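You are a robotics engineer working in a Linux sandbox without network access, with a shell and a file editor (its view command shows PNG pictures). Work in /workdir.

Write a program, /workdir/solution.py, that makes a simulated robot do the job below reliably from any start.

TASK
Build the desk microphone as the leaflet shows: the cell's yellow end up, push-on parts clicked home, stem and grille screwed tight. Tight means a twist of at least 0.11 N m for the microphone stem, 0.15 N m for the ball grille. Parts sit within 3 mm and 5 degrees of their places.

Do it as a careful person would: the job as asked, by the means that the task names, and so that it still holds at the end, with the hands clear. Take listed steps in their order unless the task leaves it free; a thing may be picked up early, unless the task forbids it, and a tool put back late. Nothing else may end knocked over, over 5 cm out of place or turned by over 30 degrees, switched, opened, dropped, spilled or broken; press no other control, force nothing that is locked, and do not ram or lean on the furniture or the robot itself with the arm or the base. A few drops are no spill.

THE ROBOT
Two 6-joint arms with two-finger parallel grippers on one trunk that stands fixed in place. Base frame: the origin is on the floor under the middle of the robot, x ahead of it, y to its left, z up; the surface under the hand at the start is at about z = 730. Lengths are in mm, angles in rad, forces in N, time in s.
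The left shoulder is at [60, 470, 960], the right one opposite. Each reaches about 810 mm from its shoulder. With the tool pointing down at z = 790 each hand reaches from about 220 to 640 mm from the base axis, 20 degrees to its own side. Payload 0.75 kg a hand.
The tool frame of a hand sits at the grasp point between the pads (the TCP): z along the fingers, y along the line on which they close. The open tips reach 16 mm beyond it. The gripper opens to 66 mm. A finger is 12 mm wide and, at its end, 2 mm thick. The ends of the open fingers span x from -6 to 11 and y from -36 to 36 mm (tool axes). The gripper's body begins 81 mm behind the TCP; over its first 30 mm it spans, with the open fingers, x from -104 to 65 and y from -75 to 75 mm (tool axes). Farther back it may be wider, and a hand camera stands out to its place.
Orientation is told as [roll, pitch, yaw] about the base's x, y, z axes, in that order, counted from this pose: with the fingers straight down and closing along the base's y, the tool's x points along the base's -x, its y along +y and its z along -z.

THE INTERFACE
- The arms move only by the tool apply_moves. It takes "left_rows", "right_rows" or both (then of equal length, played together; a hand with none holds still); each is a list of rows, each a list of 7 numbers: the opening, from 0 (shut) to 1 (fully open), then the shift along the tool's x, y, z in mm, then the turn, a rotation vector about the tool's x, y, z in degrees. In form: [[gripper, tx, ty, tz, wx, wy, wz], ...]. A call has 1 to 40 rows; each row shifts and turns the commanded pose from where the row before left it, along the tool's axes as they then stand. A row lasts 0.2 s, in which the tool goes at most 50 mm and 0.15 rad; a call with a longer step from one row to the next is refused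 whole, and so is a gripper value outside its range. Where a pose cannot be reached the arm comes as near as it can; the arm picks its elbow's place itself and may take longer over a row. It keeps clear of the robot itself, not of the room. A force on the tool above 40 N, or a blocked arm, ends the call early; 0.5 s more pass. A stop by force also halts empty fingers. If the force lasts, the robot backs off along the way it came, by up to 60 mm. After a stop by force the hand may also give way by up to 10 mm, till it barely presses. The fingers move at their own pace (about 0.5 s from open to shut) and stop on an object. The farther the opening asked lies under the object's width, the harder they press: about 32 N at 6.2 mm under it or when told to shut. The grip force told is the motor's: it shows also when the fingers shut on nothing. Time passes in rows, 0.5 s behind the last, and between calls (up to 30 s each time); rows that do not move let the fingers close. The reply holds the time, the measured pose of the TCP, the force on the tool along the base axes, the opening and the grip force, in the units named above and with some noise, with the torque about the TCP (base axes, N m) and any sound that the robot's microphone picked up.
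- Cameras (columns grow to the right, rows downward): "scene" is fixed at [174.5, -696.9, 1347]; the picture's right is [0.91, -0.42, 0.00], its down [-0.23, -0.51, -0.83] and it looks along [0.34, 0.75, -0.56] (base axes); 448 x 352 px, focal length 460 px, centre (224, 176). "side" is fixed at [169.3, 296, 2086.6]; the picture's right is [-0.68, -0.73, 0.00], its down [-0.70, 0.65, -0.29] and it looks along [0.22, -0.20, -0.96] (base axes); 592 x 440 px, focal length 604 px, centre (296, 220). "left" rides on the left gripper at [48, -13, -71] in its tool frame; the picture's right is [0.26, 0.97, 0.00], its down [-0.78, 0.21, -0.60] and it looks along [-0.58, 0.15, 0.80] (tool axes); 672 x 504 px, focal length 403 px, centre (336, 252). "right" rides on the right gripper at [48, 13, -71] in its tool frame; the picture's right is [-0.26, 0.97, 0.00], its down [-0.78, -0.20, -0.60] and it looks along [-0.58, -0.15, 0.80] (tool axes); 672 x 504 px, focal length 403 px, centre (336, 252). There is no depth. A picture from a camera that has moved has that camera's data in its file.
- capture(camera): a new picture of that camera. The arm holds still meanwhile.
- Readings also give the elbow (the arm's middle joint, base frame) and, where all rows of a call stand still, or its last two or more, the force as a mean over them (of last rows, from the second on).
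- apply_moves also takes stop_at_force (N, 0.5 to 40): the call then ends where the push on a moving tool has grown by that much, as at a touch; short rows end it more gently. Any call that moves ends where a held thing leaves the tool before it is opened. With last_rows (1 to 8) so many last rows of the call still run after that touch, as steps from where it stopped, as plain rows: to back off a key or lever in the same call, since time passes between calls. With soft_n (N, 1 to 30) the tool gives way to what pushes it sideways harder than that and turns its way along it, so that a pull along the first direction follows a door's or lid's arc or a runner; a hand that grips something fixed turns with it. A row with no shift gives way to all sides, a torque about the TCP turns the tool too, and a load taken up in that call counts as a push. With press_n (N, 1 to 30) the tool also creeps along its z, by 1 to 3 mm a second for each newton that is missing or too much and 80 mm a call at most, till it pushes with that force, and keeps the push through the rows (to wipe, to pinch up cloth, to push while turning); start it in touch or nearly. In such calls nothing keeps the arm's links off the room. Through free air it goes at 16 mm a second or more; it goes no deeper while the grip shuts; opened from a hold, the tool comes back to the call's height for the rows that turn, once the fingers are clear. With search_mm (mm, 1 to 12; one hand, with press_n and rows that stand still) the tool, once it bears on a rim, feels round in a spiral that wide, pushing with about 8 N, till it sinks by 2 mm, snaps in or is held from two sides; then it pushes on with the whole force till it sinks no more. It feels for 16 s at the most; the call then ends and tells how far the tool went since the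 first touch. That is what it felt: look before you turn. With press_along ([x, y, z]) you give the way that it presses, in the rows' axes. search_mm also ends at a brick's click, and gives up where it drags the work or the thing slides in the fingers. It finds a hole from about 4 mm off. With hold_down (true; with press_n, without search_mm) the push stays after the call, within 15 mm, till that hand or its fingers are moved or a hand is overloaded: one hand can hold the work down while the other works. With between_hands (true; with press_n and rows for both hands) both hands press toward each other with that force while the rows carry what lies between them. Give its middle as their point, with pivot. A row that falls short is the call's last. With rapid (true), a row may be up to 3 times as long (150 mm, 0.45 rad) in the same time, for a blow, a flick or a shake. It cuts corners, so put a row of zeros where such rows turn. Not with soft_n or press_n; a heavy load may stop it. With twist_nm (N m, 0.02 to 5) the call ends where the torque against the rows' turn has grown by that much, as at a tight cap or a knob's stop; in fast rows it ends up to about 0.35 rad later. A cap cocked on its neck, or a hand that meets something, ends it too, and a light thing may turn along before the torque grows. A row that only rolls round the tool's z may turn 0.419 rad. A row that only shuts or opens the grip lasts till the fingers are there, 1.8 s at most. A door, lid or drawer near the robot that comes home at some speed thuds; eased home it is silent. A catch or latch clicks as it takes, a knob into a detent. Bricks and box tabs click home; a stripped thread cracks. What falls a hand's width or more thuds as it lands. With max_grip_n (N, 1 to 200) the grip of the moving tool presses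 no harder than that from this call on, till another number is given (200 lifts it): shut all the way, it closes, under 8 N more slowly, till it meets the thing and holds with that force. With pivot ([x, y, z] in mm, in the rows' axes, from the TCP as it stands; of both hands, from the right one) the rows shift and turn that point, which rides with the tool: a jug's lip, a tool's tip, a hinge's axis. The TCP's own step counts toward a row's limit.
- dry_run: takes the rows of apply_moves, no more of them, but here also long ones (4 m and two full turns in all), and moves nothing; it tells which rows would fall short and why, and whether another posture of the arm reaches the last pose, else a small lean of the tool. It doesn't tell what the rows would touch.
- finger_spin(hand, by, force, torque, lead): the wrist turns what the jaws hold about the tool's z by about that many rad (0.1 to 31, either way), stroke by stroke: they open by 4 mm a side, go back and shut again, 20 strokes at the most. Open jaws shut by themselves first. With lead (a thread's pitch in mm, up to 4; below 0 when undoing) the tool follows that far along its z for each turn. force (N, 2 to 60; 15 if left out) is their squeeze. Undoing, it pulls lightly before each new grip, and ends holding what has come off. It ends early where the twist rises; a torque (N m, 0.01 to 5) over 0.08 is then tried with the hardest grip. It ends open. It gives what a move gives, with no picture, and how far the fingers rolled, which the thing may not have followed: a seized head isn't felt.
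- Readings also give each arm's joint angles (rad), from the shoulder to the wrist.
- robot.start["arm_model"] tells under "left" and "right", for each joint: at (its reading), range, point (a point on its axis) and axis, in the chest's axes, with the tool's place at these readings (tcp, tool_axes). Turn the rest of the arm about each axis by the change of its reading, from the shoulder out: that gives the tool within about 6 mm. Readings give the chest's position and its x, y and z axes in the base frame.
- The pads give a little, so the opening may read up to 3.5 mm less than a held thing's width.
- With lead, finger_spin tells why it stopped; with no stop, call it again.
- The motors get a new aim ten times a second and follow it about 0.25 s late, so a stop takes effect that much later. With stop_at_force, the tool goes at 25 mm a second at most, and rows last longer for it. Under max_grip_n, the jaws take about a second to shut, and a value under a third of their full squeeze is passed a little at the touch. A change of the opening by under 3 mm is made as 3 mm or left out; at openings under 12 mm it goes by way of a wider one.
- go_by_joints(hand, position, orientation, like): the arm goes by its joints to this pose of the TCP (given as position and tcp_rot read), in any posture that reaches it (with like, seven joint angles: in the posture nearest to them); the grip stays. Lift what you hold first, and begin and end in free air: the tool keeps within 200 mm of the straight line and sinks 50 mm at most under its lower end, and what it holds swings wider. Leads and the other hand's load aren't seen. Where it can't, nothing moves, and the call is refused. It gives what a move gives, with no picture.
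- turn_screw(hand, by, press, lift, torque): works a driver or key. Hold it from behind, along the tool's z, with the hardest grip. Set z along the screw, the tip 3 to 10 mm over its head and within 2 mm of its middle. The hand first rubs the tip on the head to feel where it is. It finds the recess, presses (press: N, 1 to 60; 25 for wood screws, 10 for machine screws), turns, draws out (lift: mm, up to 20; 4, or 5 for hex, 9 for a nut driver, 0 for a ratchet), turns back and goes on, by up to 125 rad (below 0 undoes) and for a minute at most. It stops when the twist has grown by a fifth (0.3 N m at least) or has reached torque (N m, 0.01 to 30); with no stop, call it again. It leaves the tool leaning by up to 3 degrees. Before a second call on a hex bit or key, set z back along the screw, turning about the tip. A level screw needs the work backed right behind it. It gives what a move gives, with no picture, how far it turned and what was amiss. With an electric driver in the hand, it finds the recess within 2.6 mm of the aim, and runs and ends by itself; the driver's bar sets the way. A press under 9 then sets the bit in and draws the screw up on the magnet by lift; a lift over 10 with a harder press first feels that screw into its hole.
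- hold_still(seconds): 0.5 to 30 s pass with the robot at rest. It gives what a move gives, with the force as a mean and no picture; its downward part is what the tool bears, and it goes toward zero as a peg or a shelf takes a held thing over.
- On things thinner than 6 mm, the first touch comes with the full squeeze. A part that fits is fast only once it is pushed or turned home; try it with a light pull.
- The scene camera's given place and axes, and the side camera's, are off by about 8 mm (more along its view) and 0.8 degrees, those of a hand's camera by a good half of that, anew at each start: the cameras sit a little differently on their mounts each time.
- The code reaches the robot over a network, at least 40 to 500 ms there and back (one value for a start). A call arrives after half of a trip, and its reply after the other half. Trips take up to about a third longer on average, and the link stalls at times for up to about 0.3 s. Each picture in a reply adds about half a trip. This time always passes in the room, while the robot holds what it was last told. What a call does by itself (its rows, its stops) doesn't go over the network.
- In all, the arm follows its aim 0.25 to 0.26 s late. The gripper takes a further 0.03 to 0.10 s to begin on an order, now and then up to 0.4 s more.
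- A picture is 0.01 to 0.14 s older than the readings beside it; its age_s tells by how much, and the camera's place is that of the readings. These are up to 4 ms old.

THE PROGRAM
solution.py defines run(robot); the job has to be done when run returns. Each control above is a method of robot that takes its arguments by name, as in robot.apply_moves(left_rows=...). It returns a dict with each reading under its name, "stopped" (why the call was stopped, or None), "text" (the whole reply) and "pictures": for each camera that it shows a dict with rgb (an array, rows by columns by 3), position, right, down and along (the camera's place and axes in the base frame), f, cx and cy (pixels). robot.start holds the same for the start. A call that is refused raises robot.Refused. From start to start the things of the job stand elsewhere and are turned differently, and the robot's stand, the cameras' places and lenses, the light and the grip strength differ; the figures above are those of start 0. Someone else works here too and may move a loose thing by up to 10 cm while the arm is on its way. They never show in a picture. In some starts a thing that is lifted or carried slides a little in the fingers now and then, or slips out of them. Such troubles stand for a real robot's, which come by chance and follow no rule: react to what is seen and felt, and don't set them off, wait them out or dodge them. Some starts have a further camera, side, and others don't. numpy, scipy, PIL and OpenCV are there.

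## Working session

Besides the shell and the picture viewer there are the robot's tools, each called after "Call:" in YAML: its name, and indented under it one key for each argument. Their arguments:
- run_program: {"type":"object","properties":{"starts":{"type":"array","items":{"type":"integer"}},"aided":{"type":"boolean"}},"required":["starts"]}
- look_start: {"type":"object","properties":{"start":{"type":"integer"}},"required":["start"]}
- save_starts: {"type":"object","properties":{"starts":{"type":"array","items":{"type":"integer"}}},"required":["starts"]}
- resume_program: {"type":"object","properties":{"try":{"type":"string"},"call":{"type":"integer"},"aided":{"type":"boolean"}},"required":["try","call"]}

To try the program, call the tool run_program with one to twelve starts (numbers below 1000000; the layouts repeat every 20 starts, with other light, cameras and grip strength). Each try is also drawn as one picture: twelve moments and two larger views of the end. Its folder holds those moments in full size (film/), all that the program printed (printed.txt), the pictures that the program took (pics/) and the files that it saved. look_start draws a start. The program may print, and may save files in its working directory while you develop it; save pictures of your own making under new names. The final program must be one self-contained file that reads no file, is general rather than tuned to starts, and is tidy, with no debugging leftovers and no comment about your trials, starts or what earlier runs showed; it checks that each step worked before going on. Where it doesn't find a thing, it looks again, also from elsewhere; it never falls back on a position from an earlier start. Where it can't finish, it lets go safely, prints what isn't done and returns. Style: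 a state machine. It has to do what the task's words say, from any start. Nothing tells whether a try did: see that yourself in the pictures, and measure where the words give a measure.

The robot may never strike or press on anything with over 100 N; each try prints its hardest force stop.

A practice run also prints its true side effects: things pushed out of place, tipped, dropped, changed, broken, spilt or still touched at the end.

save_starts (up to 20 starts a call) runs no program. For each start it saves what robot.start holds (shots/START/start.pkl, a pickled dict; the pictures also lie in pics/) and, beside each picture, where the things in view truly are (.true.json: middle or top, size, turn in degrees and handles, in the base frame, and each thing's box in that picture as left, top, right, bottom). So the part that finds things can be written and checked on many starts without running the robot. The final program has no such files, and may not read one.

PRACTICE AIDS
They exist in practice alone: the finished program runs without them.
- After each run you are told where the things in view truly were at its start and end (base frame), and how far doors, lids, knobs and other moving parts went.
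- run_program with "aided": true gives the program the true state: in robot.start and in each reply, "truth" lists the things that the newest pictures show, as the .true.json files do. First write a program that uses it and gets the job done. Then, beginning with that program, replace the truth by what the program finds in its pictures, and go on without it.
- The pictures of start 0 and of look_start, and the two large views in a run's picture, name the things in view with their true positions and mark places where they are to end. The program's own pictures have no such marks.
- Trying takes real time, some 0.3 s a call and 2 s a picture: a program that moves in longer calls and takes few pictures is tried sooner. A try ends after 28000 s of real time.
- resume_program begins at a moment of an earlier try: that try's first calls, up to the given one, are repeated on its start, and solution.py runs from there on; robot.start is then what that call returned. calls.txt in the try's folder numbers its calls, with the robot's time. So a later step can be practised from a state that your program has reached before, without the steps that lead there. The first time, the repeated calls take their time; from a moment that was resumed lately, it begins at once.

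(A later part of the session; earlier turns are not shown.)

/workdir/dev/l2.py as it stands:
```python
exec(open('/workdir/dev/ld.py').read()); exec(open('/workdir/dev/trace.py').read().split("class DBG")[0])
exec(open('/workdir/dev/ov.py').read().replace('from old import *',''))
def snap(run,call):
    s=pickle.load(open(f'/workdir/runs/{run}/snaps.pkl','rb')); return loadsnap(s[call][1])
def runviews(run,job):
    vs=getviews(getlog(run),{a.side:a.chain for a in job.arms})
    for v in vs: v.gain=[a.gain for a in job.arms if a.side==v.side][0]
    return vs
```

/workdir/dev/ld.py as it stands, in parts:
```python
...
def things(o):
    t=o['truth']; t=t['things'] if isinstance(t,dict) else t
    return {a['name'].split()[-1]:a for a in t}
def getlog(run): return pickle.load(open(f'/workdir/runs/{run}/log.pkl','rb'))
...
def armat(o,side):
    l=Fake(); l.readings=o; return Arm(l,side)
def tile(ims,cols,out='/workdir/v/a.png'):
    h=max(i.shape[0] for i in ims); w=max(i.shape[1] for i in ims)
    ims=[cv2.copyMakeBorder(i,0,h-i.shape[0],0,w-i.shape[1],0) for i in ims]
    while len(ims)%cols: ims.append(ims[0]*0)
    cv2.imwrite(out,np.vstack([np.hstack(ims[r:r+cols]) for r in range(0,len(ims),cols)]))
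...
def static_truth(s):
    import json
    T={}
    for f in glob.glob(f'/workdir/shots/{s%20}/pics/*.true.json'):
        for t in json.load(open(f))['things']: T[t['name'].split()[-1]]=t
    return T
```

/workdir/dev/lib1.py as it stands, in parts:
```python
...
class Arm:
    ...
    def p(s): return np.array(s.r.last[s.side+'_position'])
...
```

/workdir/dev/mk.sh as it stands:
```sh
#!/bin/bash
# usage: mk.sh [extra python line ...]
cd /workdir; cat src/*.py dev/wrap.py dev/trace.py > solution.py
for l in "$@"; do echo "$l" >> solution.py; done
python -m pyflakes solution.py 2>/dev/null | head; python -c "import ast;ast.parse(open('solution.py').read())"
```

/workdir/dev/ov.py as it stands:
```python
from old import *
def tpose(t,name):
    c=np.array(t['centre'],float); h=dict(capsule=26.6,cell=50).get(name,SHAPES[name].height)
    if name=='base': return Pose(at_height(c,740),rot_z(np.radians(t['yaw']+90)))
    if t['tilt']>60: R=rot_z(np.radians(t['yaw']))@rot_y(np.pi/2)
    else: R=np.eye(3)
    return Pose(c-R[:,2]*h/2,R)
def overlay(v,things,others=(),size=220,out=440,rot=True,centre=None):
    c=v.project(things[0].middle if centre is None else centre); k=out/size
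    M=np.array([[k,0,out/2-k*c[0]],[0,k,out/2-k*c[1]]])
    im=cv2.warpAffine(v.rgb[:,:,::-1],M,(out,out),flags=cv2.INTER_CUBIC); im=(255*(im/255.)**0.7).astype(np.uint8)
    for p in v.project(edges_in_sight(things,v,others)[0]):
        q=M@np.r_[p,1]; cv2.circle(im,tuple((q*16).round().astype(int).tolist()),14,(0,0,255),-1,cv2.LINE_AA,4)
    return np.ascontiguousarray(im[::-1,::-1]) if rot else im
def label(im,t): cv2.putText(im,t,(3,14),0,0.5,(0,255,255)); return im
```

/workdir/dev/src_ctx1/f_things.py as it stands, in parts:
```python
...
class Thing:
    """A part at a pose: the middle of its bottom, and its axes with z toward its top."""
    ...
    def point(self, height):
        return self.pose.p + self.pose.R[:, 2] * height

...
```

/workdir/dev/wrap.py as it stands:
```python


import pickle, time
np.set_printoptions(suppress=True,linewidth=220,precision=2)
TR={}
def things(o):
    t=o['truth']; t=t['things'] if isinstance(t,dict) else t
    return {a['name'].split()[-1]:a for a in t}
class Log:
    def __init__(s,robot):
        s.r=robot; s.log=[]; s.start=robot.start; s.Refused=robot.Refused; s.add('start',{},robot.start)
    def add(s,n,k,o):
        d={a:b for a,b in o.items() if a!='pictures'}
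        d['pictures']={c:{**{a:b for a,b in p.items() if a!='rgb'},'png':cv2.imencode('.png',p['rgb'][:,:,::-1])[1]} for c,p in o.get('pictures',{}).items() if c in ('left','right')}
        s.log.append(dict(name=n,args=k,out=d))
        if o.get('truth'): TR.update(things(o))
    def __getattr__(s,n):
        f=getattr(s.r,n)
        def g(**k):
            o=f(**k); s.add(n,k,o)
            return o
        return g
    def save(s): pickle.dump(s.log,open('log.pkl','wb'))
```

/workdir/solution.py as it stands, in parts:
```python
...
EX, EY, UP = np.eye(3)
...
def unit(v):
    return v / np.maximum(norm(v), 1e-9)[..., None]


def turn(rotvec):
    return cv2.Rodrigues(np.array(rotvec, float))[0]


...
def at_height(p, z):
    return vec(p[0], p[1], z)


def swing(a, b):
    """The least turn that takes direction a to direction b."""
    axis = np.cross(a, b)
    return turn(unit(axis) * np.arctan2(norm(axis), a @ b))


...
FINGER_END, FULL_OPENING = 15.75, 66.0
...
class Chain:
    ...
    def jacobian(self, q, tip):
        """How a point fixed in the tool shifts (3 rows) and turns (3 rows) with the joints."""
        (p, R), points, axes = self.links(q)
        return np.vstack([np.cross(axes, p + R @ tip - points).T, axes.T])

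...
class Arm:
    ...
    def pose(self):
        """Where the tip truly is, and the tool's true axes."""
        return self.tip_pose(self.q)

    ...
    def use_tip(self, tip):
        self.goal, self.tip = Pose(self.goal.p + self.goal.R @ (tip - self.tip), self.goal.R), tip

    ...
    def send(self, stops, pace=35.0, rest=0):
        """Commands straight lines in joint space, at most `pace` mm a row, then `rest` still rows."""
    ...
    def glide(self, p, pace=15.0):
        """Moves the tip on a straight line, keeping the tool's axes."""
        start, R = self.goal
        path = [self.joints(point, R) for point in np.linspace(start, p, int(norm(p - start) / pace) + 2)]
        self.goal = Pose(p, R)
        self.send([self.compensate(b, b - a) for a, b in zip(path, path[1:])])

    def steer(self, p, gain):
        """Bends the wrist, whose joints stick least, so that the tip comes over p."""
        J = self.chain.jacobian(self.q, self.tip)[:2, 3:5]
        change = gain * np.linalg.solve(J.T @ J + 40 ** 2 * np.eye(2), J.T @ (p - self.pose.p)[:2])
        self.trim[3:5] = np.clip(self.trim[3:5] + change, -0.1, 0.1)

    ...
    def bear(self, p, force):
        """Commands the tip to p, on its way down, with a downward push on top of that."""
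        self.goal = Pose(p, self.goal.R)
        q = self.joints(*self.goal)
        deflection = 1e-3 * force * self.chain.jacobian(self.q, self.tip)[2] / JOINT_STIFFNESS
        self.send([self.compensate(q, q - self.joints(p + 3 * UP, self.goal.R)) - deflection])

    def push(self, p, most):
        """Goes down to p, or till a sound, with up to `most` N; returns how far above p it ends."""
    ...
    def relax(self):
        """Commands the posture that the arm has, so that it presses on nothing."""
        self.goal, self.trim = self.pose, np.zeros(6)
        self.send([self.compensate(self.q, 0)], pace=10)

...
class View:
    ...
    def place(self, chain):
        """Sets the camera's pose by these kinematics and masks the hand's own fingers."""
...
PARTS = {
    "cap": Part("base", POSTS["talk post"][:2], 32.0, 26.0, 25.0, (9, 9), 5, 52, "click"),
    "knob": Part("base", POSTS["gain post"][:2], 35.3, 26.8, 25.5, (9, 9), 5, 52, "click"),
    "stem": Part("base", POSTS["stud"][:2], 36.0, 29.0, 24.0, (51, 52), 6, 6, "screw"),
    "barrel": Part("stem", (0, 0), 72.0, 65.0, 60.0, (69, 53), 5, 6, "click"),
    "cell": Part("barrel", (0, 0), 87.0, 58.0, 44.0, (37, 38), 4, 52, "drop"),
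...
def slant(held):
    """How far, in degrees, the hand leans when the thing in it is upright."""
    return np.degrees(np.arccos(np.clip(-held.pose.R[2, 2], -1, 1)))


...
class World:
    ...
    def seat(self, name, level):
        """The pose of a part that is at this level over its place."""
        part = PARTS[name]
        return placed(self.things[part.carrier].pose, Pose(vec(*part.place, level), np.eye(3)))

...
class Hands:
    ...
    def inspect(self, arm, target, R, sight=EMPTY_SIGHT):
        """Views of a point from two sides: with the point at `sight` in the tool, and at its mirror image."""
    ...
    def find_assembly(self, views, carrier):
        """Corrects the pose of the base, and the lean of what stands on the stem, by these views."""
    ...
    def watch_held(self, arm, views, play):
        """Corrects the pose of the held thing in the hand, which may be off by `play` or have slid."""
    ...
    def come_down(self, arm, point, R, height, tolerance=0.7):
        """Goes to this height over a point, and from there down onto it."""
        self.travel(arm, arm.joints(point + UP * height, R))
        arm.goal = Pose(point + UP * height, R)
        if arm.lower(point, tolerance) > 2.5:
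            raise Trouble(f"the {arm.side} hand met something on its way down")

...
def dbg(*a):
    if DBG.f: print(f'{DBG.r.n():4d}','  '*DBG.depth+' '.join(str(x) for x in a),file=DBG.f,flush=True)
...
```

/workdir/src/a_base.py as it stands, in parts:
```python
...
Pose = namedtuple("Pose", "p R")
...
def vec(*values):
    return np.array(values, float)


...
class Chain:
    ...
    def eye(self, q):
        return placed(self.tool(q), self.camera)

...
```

View /workdir/v/a.png

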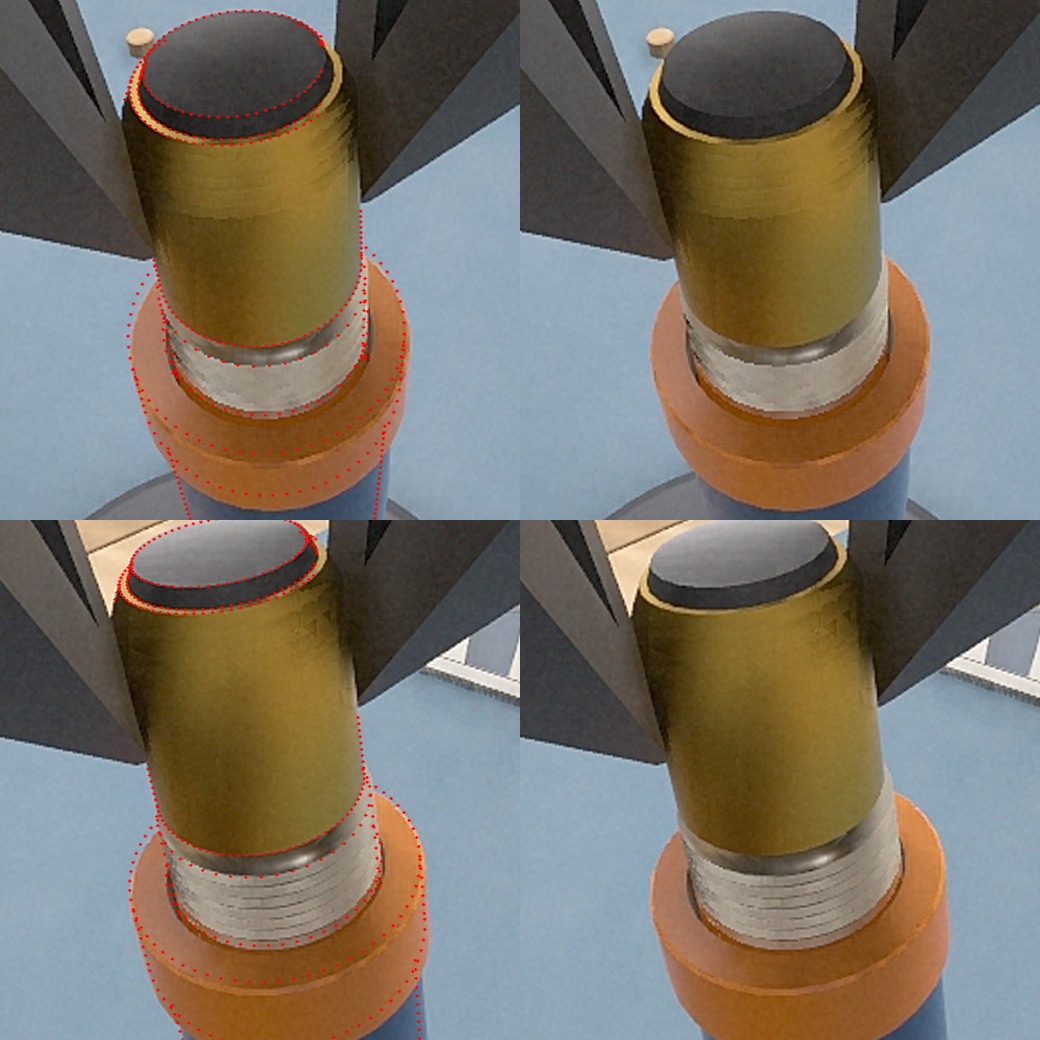

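```bash
cd /workdir; cat > dev/t.py <<'E'
exec(open('/workdir/dev/l2.py').read())
T=static_truth(11)
for k,t in T.items(): print(k,{a:b for a,b in t.items() if a not in('name','box')})
job=snap('028_start11',654)
w=job.world
vs=runviews('028_start11',job); ims=[]
for v in vs:
    if v.i in(656,658):
        im=overlay(v,[w.things[n] for n in ('barrel','ring','cell')],size=150,out=520,centre=w.things['barrel'].point(78)); ims+=[im]
        im=overlay(v,[Thing('cap',Pose(vec(0,0,0),np.eye(3)))],size=150,out=520,centre=w.things['barrel'].point(78)); ims+=[im]
tile(ims,2)
E
python dev/t.py | cut -c1-200
```

```text
cell {'centre': [466.0, -96.0, 765.0], 'size': [14.0, 14.0, 50.0], 'yaw': 103.0, 'tilt': 0, 'foot_top_z': [740.0, 790.0]}
ring {'centre': [497.0, -271.0, 745.0], 'size': [35.0, 35.0, 10.0], 'yaw': 168.0, 'tilt': 0, 'foot_top_z': [740.0, 750.0]}
knob {'centre': [333.0, 108.0, 748.0], 'size': [22.0, 22.0, 17.0], 'yaw': -64.0, 'tilt': 0, 'foot_top_z': [740.0, 757.0]}
cap {'centre': [298.0, 245.0, 748.0], 'size': [22.0, 22.0, 16.0], 'yaw': 142.0, 'tilt': 0, 'foot_top_z': [740.0, 756.0]}
stem {'centre': [379.0, 137.0, 750.0], 'size': [21.0, 21.0, 72.0], 'yaw': 169.0, 'tilt': 90, 'foot_top_z': [740.0, 761.0]}
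barrel {'centre': [412.0, 305.0, 756.0], 'size': [32.0, 32.0, 87.0], 'yaw': 50.0, 'tilt': 90, 'foot_top_z': [740.0, 772.0]}
grille {'centre': [306.0, -217.0, 768.0], 'size': [49.0, 49.0, 56.0], 'yaw': -7.0, 'tilt': 0, 'foot_top_z': [740.0, 795.0]}
capsule {'centre': [518.0, -322.0, 753.0], 'size': [24.0, 24.0, 27.0], 'yaw': -51.0, 'tilt': 0, 'foot_top_z': [740.0, 767.0]}
base {'centre': [423.0, 0.0, 758.0], 'size': [140.0, 140.0, 36.0], 'yaw': -90.0, 'tilt': 0, 'foot_top_z': [740.0, 776.0]}
board {'centre': [478.0, 0.0, 750.0], 'size': [760.0, 530.0, 40.0], 'yaw': -90.0, 'tilt': 0, 'foot_top_z': [730.0, 770.0]}
leaflet {'centre': [642.0, 0.0, 873.0], 'size': [420.0, 193.0, 265.0], 'yaw': -90.0, 'tilt': 0, 'foot_top_z': [740.0, 1005.0]}
```

View /workdir/v/a.png

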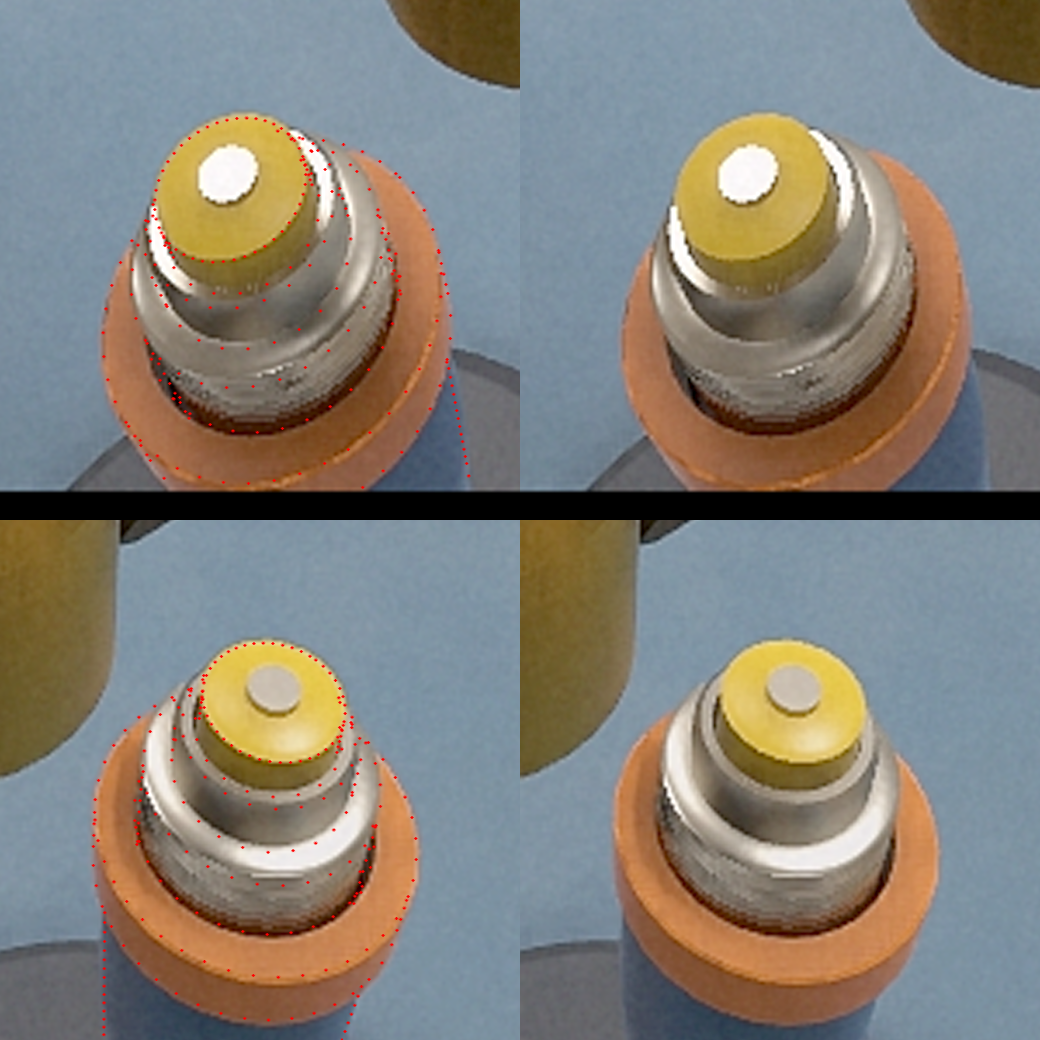

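```bash
cd /workdir; cat > dev/x_32.py <<'E'

def hook(job,rim,R,sign,theta=0.17,d=1.5,over=1.5,f=2):
    hands,arm=job.hands,job.arm
    u=sign*unit(at_height(np.cross(R[:,1],UP),0)); ax=np.cross(UP,u)
    hands.come_down(arm,rim+d*u+2.5*UP,turn(ax*theta)@R,22,0.6)
    lead=arm.goal.p[2]-arm.pose.p[2]; out=[]
    def st(): e=arm.pose.p-rim; out.append(f'({e@u:.1f} {e@ax:.1f} {e[2]:.1f})')
    arm.push(rim+d*u-2*UP,f); st()
    for s in np.linspace(d,-over,6)[1:]:
        arm.bear(at_height(rim+s*u,arm.pose.p[2]+lead-2),f); arm.steer(rim+s*u,0.4); st()
    out.append('|')
    for k in (0.66,0.33,0):
        arm.goal=Pose(arm.goal.p,turn(ax*theta*k)@R); s=-over*k
        arm.bear(at_height(rim+s*u,arm.pose.p[2]+lead-2),f); arm.steer(rim+s*u,0.4); st()
    arm.goal=Pose(at_height(rim,arm.pose.p[2]+lead),R)
    r=arm.push(rim-4.5*UP,6); st()
    return r,' '.join(out)
def exp(job):
    world, hands, arm, name, part = job.world, job.hands, job.arm, job.name, PARTS[job.name]
    sight = vec(8, 32, max(arm.held.pose.p[2], FINGER_END) + 45)
    for dx,dy,sg in [(0,0,1),(0,0,-1),(-1,0,1),(1,0,1),(0,1,1),(0,-1,1),(-1,0,-1),(1,0,-1),(0,1,-1),(0,-1,-1)]:
        o=vec(dx,dy,0)
        R=swing(job.place.R @ arm.held.pose.R[:, 2], UP) @ job.place.R
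        views = hands.inspect(arm, world.seat(name, part.meets).p, R, sight)
        hands.watch_held(arm, views, 0.4)
        hands.find_assembly(views, part.carrier)
        R = swing(job.place.R @ arm.held.pose.R[:, 2], UP) @ job.place.R
        arm.use_tip(arm.held.pose.p)
        rim=world.seat(name,87).p
        r,s=hook(job,rim+o,R,sg)
        dbg('RESULT',o[:2],sg,'in' if r<1.5 else 'CAUGHT',s)
        arm.relax(); arm.glide(at_height(arm.goal.p,rim[2]+25))
    return True
STOP=lambda name,job: name=='offer' and exp(job)
RESUME=('028_start11',654)
E
dev/mk.sh; cat dev/x_32.py >> solution.py
```

```text
(no output)
```

Call:
resume_program:
  try: "028_start11"
  call: 654
  aided: true

```text
start 11: the program ran to its end; ended at 1134 s after 297 calls; force stops 0; side effects: mic capsule is still touched; picture: runs/031_start11/film.png
truly, at the start (base frame, mm): microphone cell middle [466.0, -96.0, 765.0], turned 103.0 degrees; channel colour ring middle [497.0, -271.0, 745.0], turned 168.0 degrees; gain wheel knob middle [333.0, 108.0, 748.0], turned -64.0 degrees; talk button cap middle [298.0, 245.0, 748.0], turned 142.0 degrees; microphone stem middle [379.0, 137.0, 750.0], turned 169.0 degrees; microphone barrel middle [412.0, 305.0, 756.0], turned 50.0 degrees; ball grille middle [306.0, -217.0, 768.0], turned -7.0 degrees; microphone capsule middle [518.0, -322.0, 753.0], turned -51.0 degrees; microphone base middle [423.0, 0.0, 758.0], turned -90.0 degrees; microphone work board middle [478.0, 0.0, 750.0], turned -90.0 degrees; microphone leaflet middle [642.0, 0.0, 873.0], turned -90.0 degrees
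truly, at the end (base frame, mm): microphone cell middle [304.0, 37.0, 893.0], turned 143.0 degrees; channel colour ring middle [304.0, 37.0, 889.0], turned -90.0 degrees; gain wheel knob middle [256.0, 60.0, 774.0], turned -51.0 degrees; talk button cap middle [261.0, 5.0, 773.0], turned 69.0 degrees; microphone stem middle [304.0, 37.0, 800.0], turned 9.0 degrees; microphone barrel middle [304.0, 37.0, 868.0], turned 52.0 degrees; ball grille middle [306.0, -217.0, 768.0], turned -7.0 degrees; microphone capsule middle [303.0, 36.0, 943.0], turned -65.0 degrees; microphone base middle [282.0, 35.0, 758.0], turned -85.0 degrees; microphone work board middle [478.0, 0.0, 750.0], turned -90.0 degrees; microphone leaflet middle [642.0, 0.0, 873.0], turned -90.0 degrees
```

```bash
cd /workdir; grep -E "RESULT|TROUBLE|Error|align x3" runs/031_start11/dbg.txt | cut -c1-260 | sed -e 's/moved.*true/true/'
```

```text
 658   align x3 barrel [305.4  33.5 866.9] ax [-0.001 -0.003  1.   ] true [304.  37. 868.] tilt 1 yaw 53.0 
 681   RESULT [0. 0.] 1 CAUGHT (2.9 -0.1 -0.2) (1.1 -0.1 -0.3) (1.1 -0.1 -0.3) (1.2 -0.2 -0.3) (0.8 -0.2 -0.3) (0.4 -0.4 -0.3) | (-0.6 -0.4 0.1) (-0.1 -1.0 -0.2) (0.8 -0.7 -0.2) (-1.4 -0.3 -0.5)
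 687   align x3 barrel [304.1  30.4 866.7] ax [ 0.007 -0.006  1.   ] true [303.  35. 868.] tilt 3 yaw 53.0 
 721   RESULT [0. 0.] -1 CAUGHT (-0.7 -0.5 0.4) (1.0 0.1 -0.4) (1.1 0.2 -0.4) (1.2 0.2 -0.4) (1.0 0.2 -0.4) (-1.0 -0.5 -0.5) | (-0.6 -0.7 -0.2) (-0.7 -0.8 -0.0) (-0.5 -1.1 0.1) (-0.0 -0.7 -0.1)
 727   align x3 barrel [304.8  32.9 867.1] ax [ 0.001 -0.001  1.   ] true [303.  36. 868.] tilt 1 yaw 53.0 
 754   RESULT [-1.  0.] 1 CAUGHT (3.5 0.0 0.3) (3.3 -0.1 0.3) (2.4 -0.3 0.5) (1.8 -0.4 0.6) (0.8 -0.5 0.9) (-0.8 -0.6 0.7) | (-0.4 -0.7 0.6) (-0.5 -1.2 0.4) (0.0 -1.1 0.1) (-0.8 -1.0 -0.1)
 760   align x3 barrel [304.3  31.2 867.1] ax [ 0.006 -0.003  1.   ] true [303.  35. 868.] tilt 2 yaw 52.0 
 779   RESULT [1. 0.] 1 in (2.2 0.4 -1.1) (2.2 0.3 -1.1) (1.8 0.2 -1.1) (0.8 -0.1 -1.2) (-1.6 -0.0 -1.9) (-1.6 0.1 -3.6) | (-0.3 -0.1 -4.9) (0.3 -0.4 -5.7) (0.2 -0.2 -6.0) (0.2 -0.2 -6.0)
 785   align x3 barrel [304.9  31.6 867. ] ax [ 0.005 -0.003  1.   ] true [304.  35. 868.] tilt 2 yaw 52.0 
 802   RESULT [0. 1.] 1 in (1.1 -0.3 1.4) (1.8 -0.1 1.1) (1.3 -0.3 -0.1) (-0.9 -0.4 -1.1) (-0.7 -0.3 -3.4) (-0.2 -0.2 -3.5) | (-0.8 -0.1 -4.5) (0.9 -0.5 -5.3) (1.5 -0.4 -5.8) (1.5 -0.4 -5.8)
 808   align x3 barrel [304.9  33.1 867.4] ax [ 0.006 -0.003  1.   ] true [304.  36. 868.] tilt 1 yaw 52.0 
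 829   RESULT [ 0. -1.] 1 in (0.9 -0.3 -0.8) (0.8 -0.2 -0.7) (1.0 -0.1 -2.8) (1.1 -0.0 -3.9) (-0.8 -0.1 -3.8) (-1.0 -0.2 -3.6) | (0.5 -0.3 -5.0) (1.0 -0.6 -5.3) (0.8 -0.2 -5.7) (0.8 -0.2 -5.7)
 835   align x3 barrel [305.2  32.8 866.9] ax [ 0.004 -0.001  1.   ] true [304.  36. 868.] tilt 1 yaw 52.0 
 859   RESULT [-1.  0.] -1 CAUGHT (0.6 -0.2 0.8) (0.6 -0.2 0.7) (0.5 -0.3 0.7) (0.5 -0.3 0.7) (0.6 -0.2 0.7) (0.5 -0.3 0.7) | (0.8 -0.4 0.6) (0.6 -0.5 0.5) (0.2 -0.5 0.1) (-0.7 -0.8 0.2)
 865   align x3 barrel [305.8  33.4 867.1] ax [ 0.005 -0.004  1.   ] true [304.  36. 868.] tilt 1 yaw 52.0 
 888   RESULT [1. 0.] -1 in (0.5 -1.0 -3.1) (2.9 -0.6 -4.3) (2.3 -0.5 -4.2) (1.9 -0.7 -4.3) (1.7 -0.7 -4.3) (-0.5 -0.7 -3.9) | (-0.0 -1.0 -5.3) (-0.7 -1.5 -5.6) (-0.6 -1.7 -6.0) (-0.6 -1.7 -6.0)
 894   align x3 barrel [305.7  34.5 866.1] ax [0.001 0.004 1.   ] true [304.  37. 868.] tilt 0 yaw 52.0 
 920   RESULT [0. 1.] -1 CAUGHT (1.1 0.2 1.8) (1.1 0.2 1.8) (1.1 0.2 1.8) (1.1 0.3 1.8) (0.6 0.4 0.9) (0.5 0.4 0.9) | (-0.4 -0.0 1.0) (-0.6 0.0 1.0) (-0.4 -0.2 1.0) (0.3 -0.1 1.0)
 926   align x3 barrel [306.1  35.1 866.1] ax [0.005 0.004 1.   ] true [304.  37. 868.] tilt 1 yaw 52.0 
 947   RESULT [ 0. -1.] -1 in (-0.3 -0.3 -0.7) (1.7 -0.6 -3.8) (1.4 -0.8 -3.9) (0.7 -0.6 -3.7) (-0.2 -0.3 -3.8) (-1.0 -0.3 -4.0) | (-0.8 -0.1 -4.4) (-0.1 -0.1 -4.5) (0.0 -0.1 -4.6) (0.0 -0.1 -4.6)
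```

```bash
cd /workdir; cat > dev/x_33.py <<'E'

def exp(job):
    world, hands, arm, name, part = job.world, job.hands, job.arm, job.name, PARTS[job.name]
    R = swing(job.place.R @ arm.held.pose.R[:, 2], UP) @ job.place.R
    arm.use_tip(arm.held.pose.p)
    p=world.seat(name,87).p+40*UP
    u=unit(at_height(np.cross(R[:,1],UP),0)); ax=np.cross(UP,u)
    def st(): e=arm.pose.p-p; out.append(f'({e@u:.1f} {e@ax:.1f} {e[2]:.1f})')
    for mode in ['fast','slow','bear','diag','diagslow','wrist']*3:
        hands.come_down(arm,p,R,22,0.5); out=[]; st()
        for k in range(4):
            if mode=='fast': arm.glide(arm.goal.p-2*UP)
            if mode=='slow': arm.glide(arm.goal.p-2*UP,0.3)
            if mode=='bear': arm.bear(arm.goal.p-2*UP,0)
            if mode=='diag': arm.glide(arm.goal.p-0.7*UP-2*u)
            if mode=='diagslow': arm.glide(arm.goal.p-0.7*UP-2*u,0.3)
            if mode=='wrist':
                J=arm.chain.jacobian(arm.q,arm.tip)[:2,3:5]; dq=np.zeros(6); dq[3:5]=np.linalg.solve(J,-1.5*u[:2])
                arm.send([arm.aim+dq*i/3 for i in (1,2,3)])
            st()
        dbg('RESULT',mode,' '.join(out))
        arm.relax(); arm.glide(at_height(arm.goal.p,p[2]+25))
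    return True
STOP=lambda name,job: name=='offer' and exp(job)
RESUME=('028_start11',654)
E
dev/mk.sh; cat dev/x_33.py >> solution.py
```

```text
(no output)
```

Call:
resume_program:
  try: "028_start11"
  call: 654

```text
start 11: the program ran to its end; ended at 1156 s after 291 calls; force stops 0; side effects: mic capsule is still touched; picture: runs/032_start11/film.png
truly, at the start (base frame, mm): microphone cell middle [466.0, -96.0, 765.0], turned 103.0 degrees; channel colour ring middle [497.0, -271.0, 745.0], turned 168.0 degrees; gain wheel knob middle [333.0, 108.0, 748.0], turned -64.0 degrees; talk button cap middle [298.0, 245.0, 748.0], turned 142.0 degrees; microphone stem middle [379.0, 137.0, 750.0], turned 169.0 degrees; microphone barrel middle [412.0, 305.0, 756.0], turned 50.0 degrees; ball grille middle [306.0, -217.0, 768.0], turned -7.0 degrees; microphone capsule middle [518.0, -322.0, 753.0], turned -51.0 degrees; microphone base middle [423.0, 0.0, 758.0], turned -90.0 degrees; microphone work board middle [478.0, 0.0, 750.0], turned -90.0 degrees; microphone leaflet middle [642.0, 0.0, 873.0], turned -90.0 degrees
truly, at the end (base frame, mm): microphone cell middle [303.0, 36.0, 893.0], turned 143.0 degrees; channel colour ring middle [303.0, 36.0, 889.0], turned -90.0 degrees; gain wheel knob middle [256.0, 61.0, 774.0], turned -51.0 degrees; talk button cap middle [261.0, 5.0, 773.0], turned 69.0 degrees; microphone stem middle [304.0, 37.0, 800.0], turned 10.0 degrees; microphone barrel middle [304.0, 37.0, 868.0], turned 53.0 degrees; ball grille middle [306.0, -217.0, 768.0], turned -7.0 degrees; microphone capsule middle [294.0, 22.0, 983.0], turned -66.0 degrees; microphone base middle [282.0, 35.0, 758.0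], turned -85.0 degrees; microphone work board middle [478.0, 0.0, 750.0], turned -90.0 degrees; microphone leaflet middle [642.0, 0.0, 873.0], turned -90.0 degrees
```

```bash
cd /workdir; grep -E "RESULT|TROUBLE|Error" runs/032_start11/dbg.txt | cut -c7-260 | sort -s -k2,2; cat > dev/t.py <<'E'
exec(open('/workdir/dev/l2.py').read())
log=getlog('032_start11'); job=snap('028_start11',654); A=job.arm
prev=None
for i,e in enumerate(log[:32]):
    if 'right_rows' in e['args']:
        a=armat(e['out'],'right'); q=a.q
        if prev is not None: print(i,len(e['args']['right_rows']),(q-prev)*1e3, np.round(np.sum(e['args']['right_rows'],0)[1:4],1))
        prev=q
E
python dev/t.py
```

```text
 RESULT bear (0.1 -0.2 -2.0) (1.4 -0.1 -3.6) (1.5 -0.1 -5.6) (1.2 0.0 -6.3) (1.6 0.0 -6.4)
 RESULT bear (-0.5 -0.2 -2.4) (0.2 -0.1 -4.1) (-0.7 -0.2 -7.5) (-0.7 -0.2 -10.0) (0.1 -0.0 -10.1)
 RESULT bear (-0.3 -0.4 -1.1) (-1.5 -0.4 -4.7) (-1.5 -0.7 -7.3) (-1.0 -0.6 -8.5) (-0.5 -0.3 -9.4)
 RESULT diag (0.1 -0.5 0.4) (0.9 -0.7 -1.4) (-1.0 -0.9 -3.9) (-2.8 -0.8 -3.9) (-4.5 -1.2 -4.8)
 RESULT diag (0.3 0.2 -1.3) (-3.9 -0.3 -7.7) (-5.0 -0.2 -7.5) (-6.9 -0.4 -9.3) (-8.3 -0.4 -9.1)
 RESULT diag (-0.2 0.3 0.2) (-1.6 -0.3 -2.2) (-3.1 -0.4 -2.3) (-5.0 -0.6 -1.9) (-7.7 -1.1 -3.1)
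 RESULT diagslow (0.4 -0.2 -1.7) (-2.1 -0.4 -4.5) (-3.8 -0.8 -4.4) (-6.4 -0.9 -5.8) (-9.3 -1.1 -6.7)
 RESULT diagslow (-0.3 -0.0 -1.6) (-0.5 -0.1 -3.1) (-3.7 -0.5 -11.0) (-5.8 -0.6 -11.5) (-8.6 -0.7 -12.6)
 RESULT diagslow (0.4 0.1 -1.0) (-1.7 0.1 -4.7) (-4.0 0.0 -7.4) (-5.8 -0.1 -8.4) (-7.7 -0.2 -8.5)
 RESULT fast (-0.2 0.2 -0.4) (-0.5 1.3 -4.4) (-0.3 1.4 -5.5) (-0.1 1.6 -8.0) (-0.3 1.3 -9.3)
 RESULT fast (-0.4 0.2 -1.7) (1.2 -0.4 -1.9) (1.4 -0.9 -4.1) (1.6 -0.7 -4.9) (1.5 -0.7 -6.6)
 RESULT fast (0.0 0.0 0.5) (1.0 0.2 -1.1) (0.5 0.0 -4.0) (1.1 -0.1 -5.8) (1.7 0.0 -7.7)
 RESULT slow (0.3 -0.3 0.4) (0.9 -0.4 -0.2) (-1.0 -0.8 -6.6) (-0.7 -0.9 -8.3) (-0.6 -0.8 -8.4)
 RESULT slow (1.1 0.4 -0.9) (0.4 0.2 -4.9) (0.4 0.6 -6.9) (-0.3 0.3 -10.8) (-0.2 0.8 -12.0)
 RESULT slow (0.4 0.2 -1.3) (-0.1 0.1 -3.1) (0.8 0.3 -3.9) (0.0 0.3 -7.6) (0.1 0.1 -9.4)
 RESULT wrist (-0.2 0.3 -1.1) (-4.3 -0.9 -5.1) (-4.5 -1.0 -6.7) (-6.7 -1.3 -8.0) (-7.0 -0.3 -8.4)
 RESULT wrist (-0.3 0.2 -1.3) (-1.0 0.2 -1.5) (-1.8 0.7 -1.6) (-3.2 0.5 -1.8) (-5.5 0.0 -3.5)
 RESULT wrist (-0.4 0.1 -1.9) (-1.1 0.0 -2.1) (-4.2 0.2 -3.0) (-5.7 0.0 -3.4) (-6.8 -0.2 -3.7)
2 1 [  0.2  -0.6  30.7  -0.1 -30.1   0.2] [ 5.3 -2.6 16.5]
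3 1 [ -0.7   0.   21.2   2.7 -25.    0.5] [ 1.6 -1.2  9.7]
4 1 [-0.5  1.6  2.5 -0.2 -6.9 -0.4] [ 1.1 -1.3  5.4]
5 1 [ 0.1  0.1 11.5 -8.1 -9.9  0.8] [ 1.4 -1.1  4.2]
6 1 [ -0.4   0.4  12.3   0.1 -10.4  -0.2] [ 0.8 -0.   2.2]
7 1 [ 0.1  1.3 -1.   0.1  0.4  0.1] [-0.   0.1  0.3]
8 1 [-0.1 -0.6  2.8  0.1 -0.3 -0. ] [-0.5  0.1 -0.4]
9 1 [ 0.2  0.2  0.2 -6.3 -1.2  3.4] [-1.2  0.2 -1.4]
10 1 [-0.3 -0.4  1.1 -0.3 -5.  -0.1] [-0.1  0.9 -0. ]
11 1 [ 0.3  0.7 -0.   3.6  1.6  2.4] [ 0.4  0.9 -0. ]
12 1 [-0.4 -0.  -0.6  4.9  2.5  1.6] [ 0.1  0.4 -0. ]
13 1 [  0.2   0.1  12.9   5.  -13.   -0.9] [ 2.2 -0.2  5. ]
14 1 [-0.3 -0.   3.9  1.4 -5.1 -0.8] [ 0.5 -0.   2.1]
15 1 [ 0.2  1.   6.7  0.  -8.5  0.2] [ 0.5 -0.   2.1]
16 1 [-0.4 -1.   6.1  0.  -5.7 -0.3] [ 0.5 -0.   2.1]
17 1 [ 0.3  0.5 -1.2  0.4  4.9  0.2] [-2.2  2.2 -7.4]
18 3 [  -0.4   -0.  -103.2   -1.1  110.6    0.2] [ -9.1   0.6 -31.9]
19 1 [ -0.4  -0.8  20.3  -0.4 -24.8  -0.3] [ 3.6 -1.4  8.1]
20 1 [ -0.1  -0.4  24.5  -2.2 -25.3  -1.3] [ 1.7 -0.6  9.5]
21 1 [  0.2   0.5   7.6   0.5 -14.4  -0.6] [ 0.7 -0.3  4.8]
22 1 [ -0.    0.2  16.2  -0.3 -13.4  -1.3] [ 1.2 -0.4  3. ]
23 1 [-0.   0.3  1.8 -2.7 -2.   1.2] [ 0.3 -0.3  1. ]
24 1 [-0.1 -0.   0.2 -0.  -0.8 -0.1] [-0.2  0.1  0.1]
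25 1 [-0.1 -0.1  0.4 -0.  -0.  -0.1] [0.3 0.1 0.7]
26 1 [-0.2  0.2  0.1 -0.  -1.  -0.2] [0.1 0.1 0.4]
27 1 [ 0.   0.3 -0.2 -0.   0.2  0. ] [0.2 0.2 0.3]
28 7 [-0.1 -0.1  3.  -0.2 -5.8 -0.8] [0.1 0.  1.3]
29 7 [  0.2  -0.4  21.   -1.5 -13.6  -0. ] [ 0.5 -0.   2. ]
30 7 [-0.1  0.5  5.  -0.1 -6.8 -0.1] [ 0.5 -0.   2. ]
31 7 [ 0.1 -0.   0.4  0.  -0.8  0.1] [ 0.5 -0.   2. ]
```

```bash
cd /workdir; cat > dev/x_34.py <<'E'

def wiggle(arm,amp=0.25,cycles=2):
    J=arm.chain.jacobian(arm.q,arm.tip)[:2]; dq=np.r_[0,0,0,np.linalg.solve(J[:,3:5],-J[:,5]),1]*amp
    a=arm.aim
    arm.send([a+dq*k for k in [1,-1]*cycles+[0]])
def hook(job,rim,R,sign,theta,d,f=3):
    hands,arm=job.hands,job.arm
    u=sign*unit(at_height(np.cross(R[:,1],UP),0)); ax=np.cross(UP,u)
    hands.come_down(arm,rim+d*u+3.5*UP,turn(ax*theta)@R,22,0.6)
    lead=arm.goal.p[2]-arm.pose.p[2]; out=[]
    def st(): e=arm.pose.p-rim; out.append(f'({e@u:.1f} {e@ax:.1f} {e[2]:.1f})')
    st()
    r=arm.push(rim+d*u-2.5*UP,f); st()
    for k in range(3):
        if arm.pose.p[2]-rim[2]<-2.2: break
        wiggle(arm); st()
        arm.push(rim+d*u*(1-0.5*k)-2.5*UP,f); st()
    out.append('|')
    for k in (0.5,0) if theta else ():
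        arm.goal=Pose(arm.goal.p,turn(ax*theta*k)@R)
        arm.bear(at_height(rim,arm.pose.p[2]+lead-2),f); arm.steer(rim,0.4); st()
    arm.goal=Pose(at_height(rim,arm.pose.p[2]+lead),R)
    r=arm.push(rim-4.5*UP,6); st()
    return r,' '.join(out)
def exp(job):
    world, hands, arm, name, part = job.world, job.hands, job.arm, job.name, PARTS[job.name]
    sight = vec(8, 32, max(arm.held.pose.p[2], FINGER_END) + 45)
    for sg,th,d in [(1,0,0),(1,0.15,0.7),(-1,0.15,0.7)]*6:
        R=swing(job.place.R @ arm.held.pose.R[:, 2], UP) @ job.place.R
        views = hands.inspect(arm, world.seat(name, part.meets).p, R, sight)
        hands.watch_held(arm, views, 0.4)
        hands.find_assembly(views, part.carrier)
        R = swing(job.place.R @ arm.held.pose.R[:, 2], UP) @ job.place.R
        arm.use_tip(arm.held.pose.p)
        rim=world.seat(name,87).p
        r,s=hook(job,rim,R,sg,th,d)
        dbg('RESULT',sg*th,f'{slant(arm.held):.0f}','in' if r<1.5 else 'CAUGHT',s)
        arm.relax(); arm.glide(at_height(arm.goal.p,rim[2]+25))
    return True
STOP=lambda name,job: name=='offer' and exp(job)
RESUME=('028_start11',654)
E
dev/mk.sh; cat dev/x_34.py >> solution.py
```

```text
(no output)
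```

Call:
resume_program:
  try: "028_start11"
  call: 654
  aided: true

```text
start 11: the program ran to its end; ended at 2260 s after 1225 calls; force stops 0; side effects: mic capsule on the floor; picture: runs/033_start11/film.png
truly, at the start (base frame, mm): microphone cell middle [466.0, -96.0, 765.0], turned 103.0 degrees; channel colour ring middle [497.0, -271.0, 745.0], turned 168.0 degrees; gain wheel knob middle [333.0, 108.0, 748.0], turned -64.0 degrees; talk button cap middle [298.0, 245.0, 748.0], turned 142.0 degrees; microphone stem middle [379.0, 137.0, 750.0], turned 169.0 degrees; microphone barrel middle [412.0, 305.0, 756.0], turned 50.0 degrees; ball grille middle [306.0, -217.0, 768.0], turned -7.0 degrees; microphone capsule middle [518.0, -322.0, 753.0], turned -51.0 degrees; microphone base middle [423.0, 0.0, 758.0], turned -90.0 degrees; microphone work board middle [478.0, 0.0, 750.0], turned -90.0 degrees; microphone leaflet middle [642.0, 0.0, 873.0], turned -90.0 degrees
truly, at the end (base frame, mm): microphone cell middle [298.0, 31.0, 894.0], turned 141.0 degrees; channel colour ring middle [298.0, 30.0, 890.0], turned -85.0 degrees; gain wheel knob middle [255.0, 60.0, 774.0], turned -51.0 degrees; talk button cap middle [260.0, 4.0, 773.0], turned 69.0 degrees; microphone stem middle [303.0, 36.0, 800.0], turned 9.0 degrees; microphone barrel middle [301.0, 33.0, 869.0], turned 51.0 degrees; ball grille middle [306.0, -217.0, 768.0], turned -7.0 degrees; microphone capsule middle [-502.0, 242.0, 12.0], turned -4.0 degrees
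Stopped because the capsule takes too many tries. Not done: capsule, grille.
```

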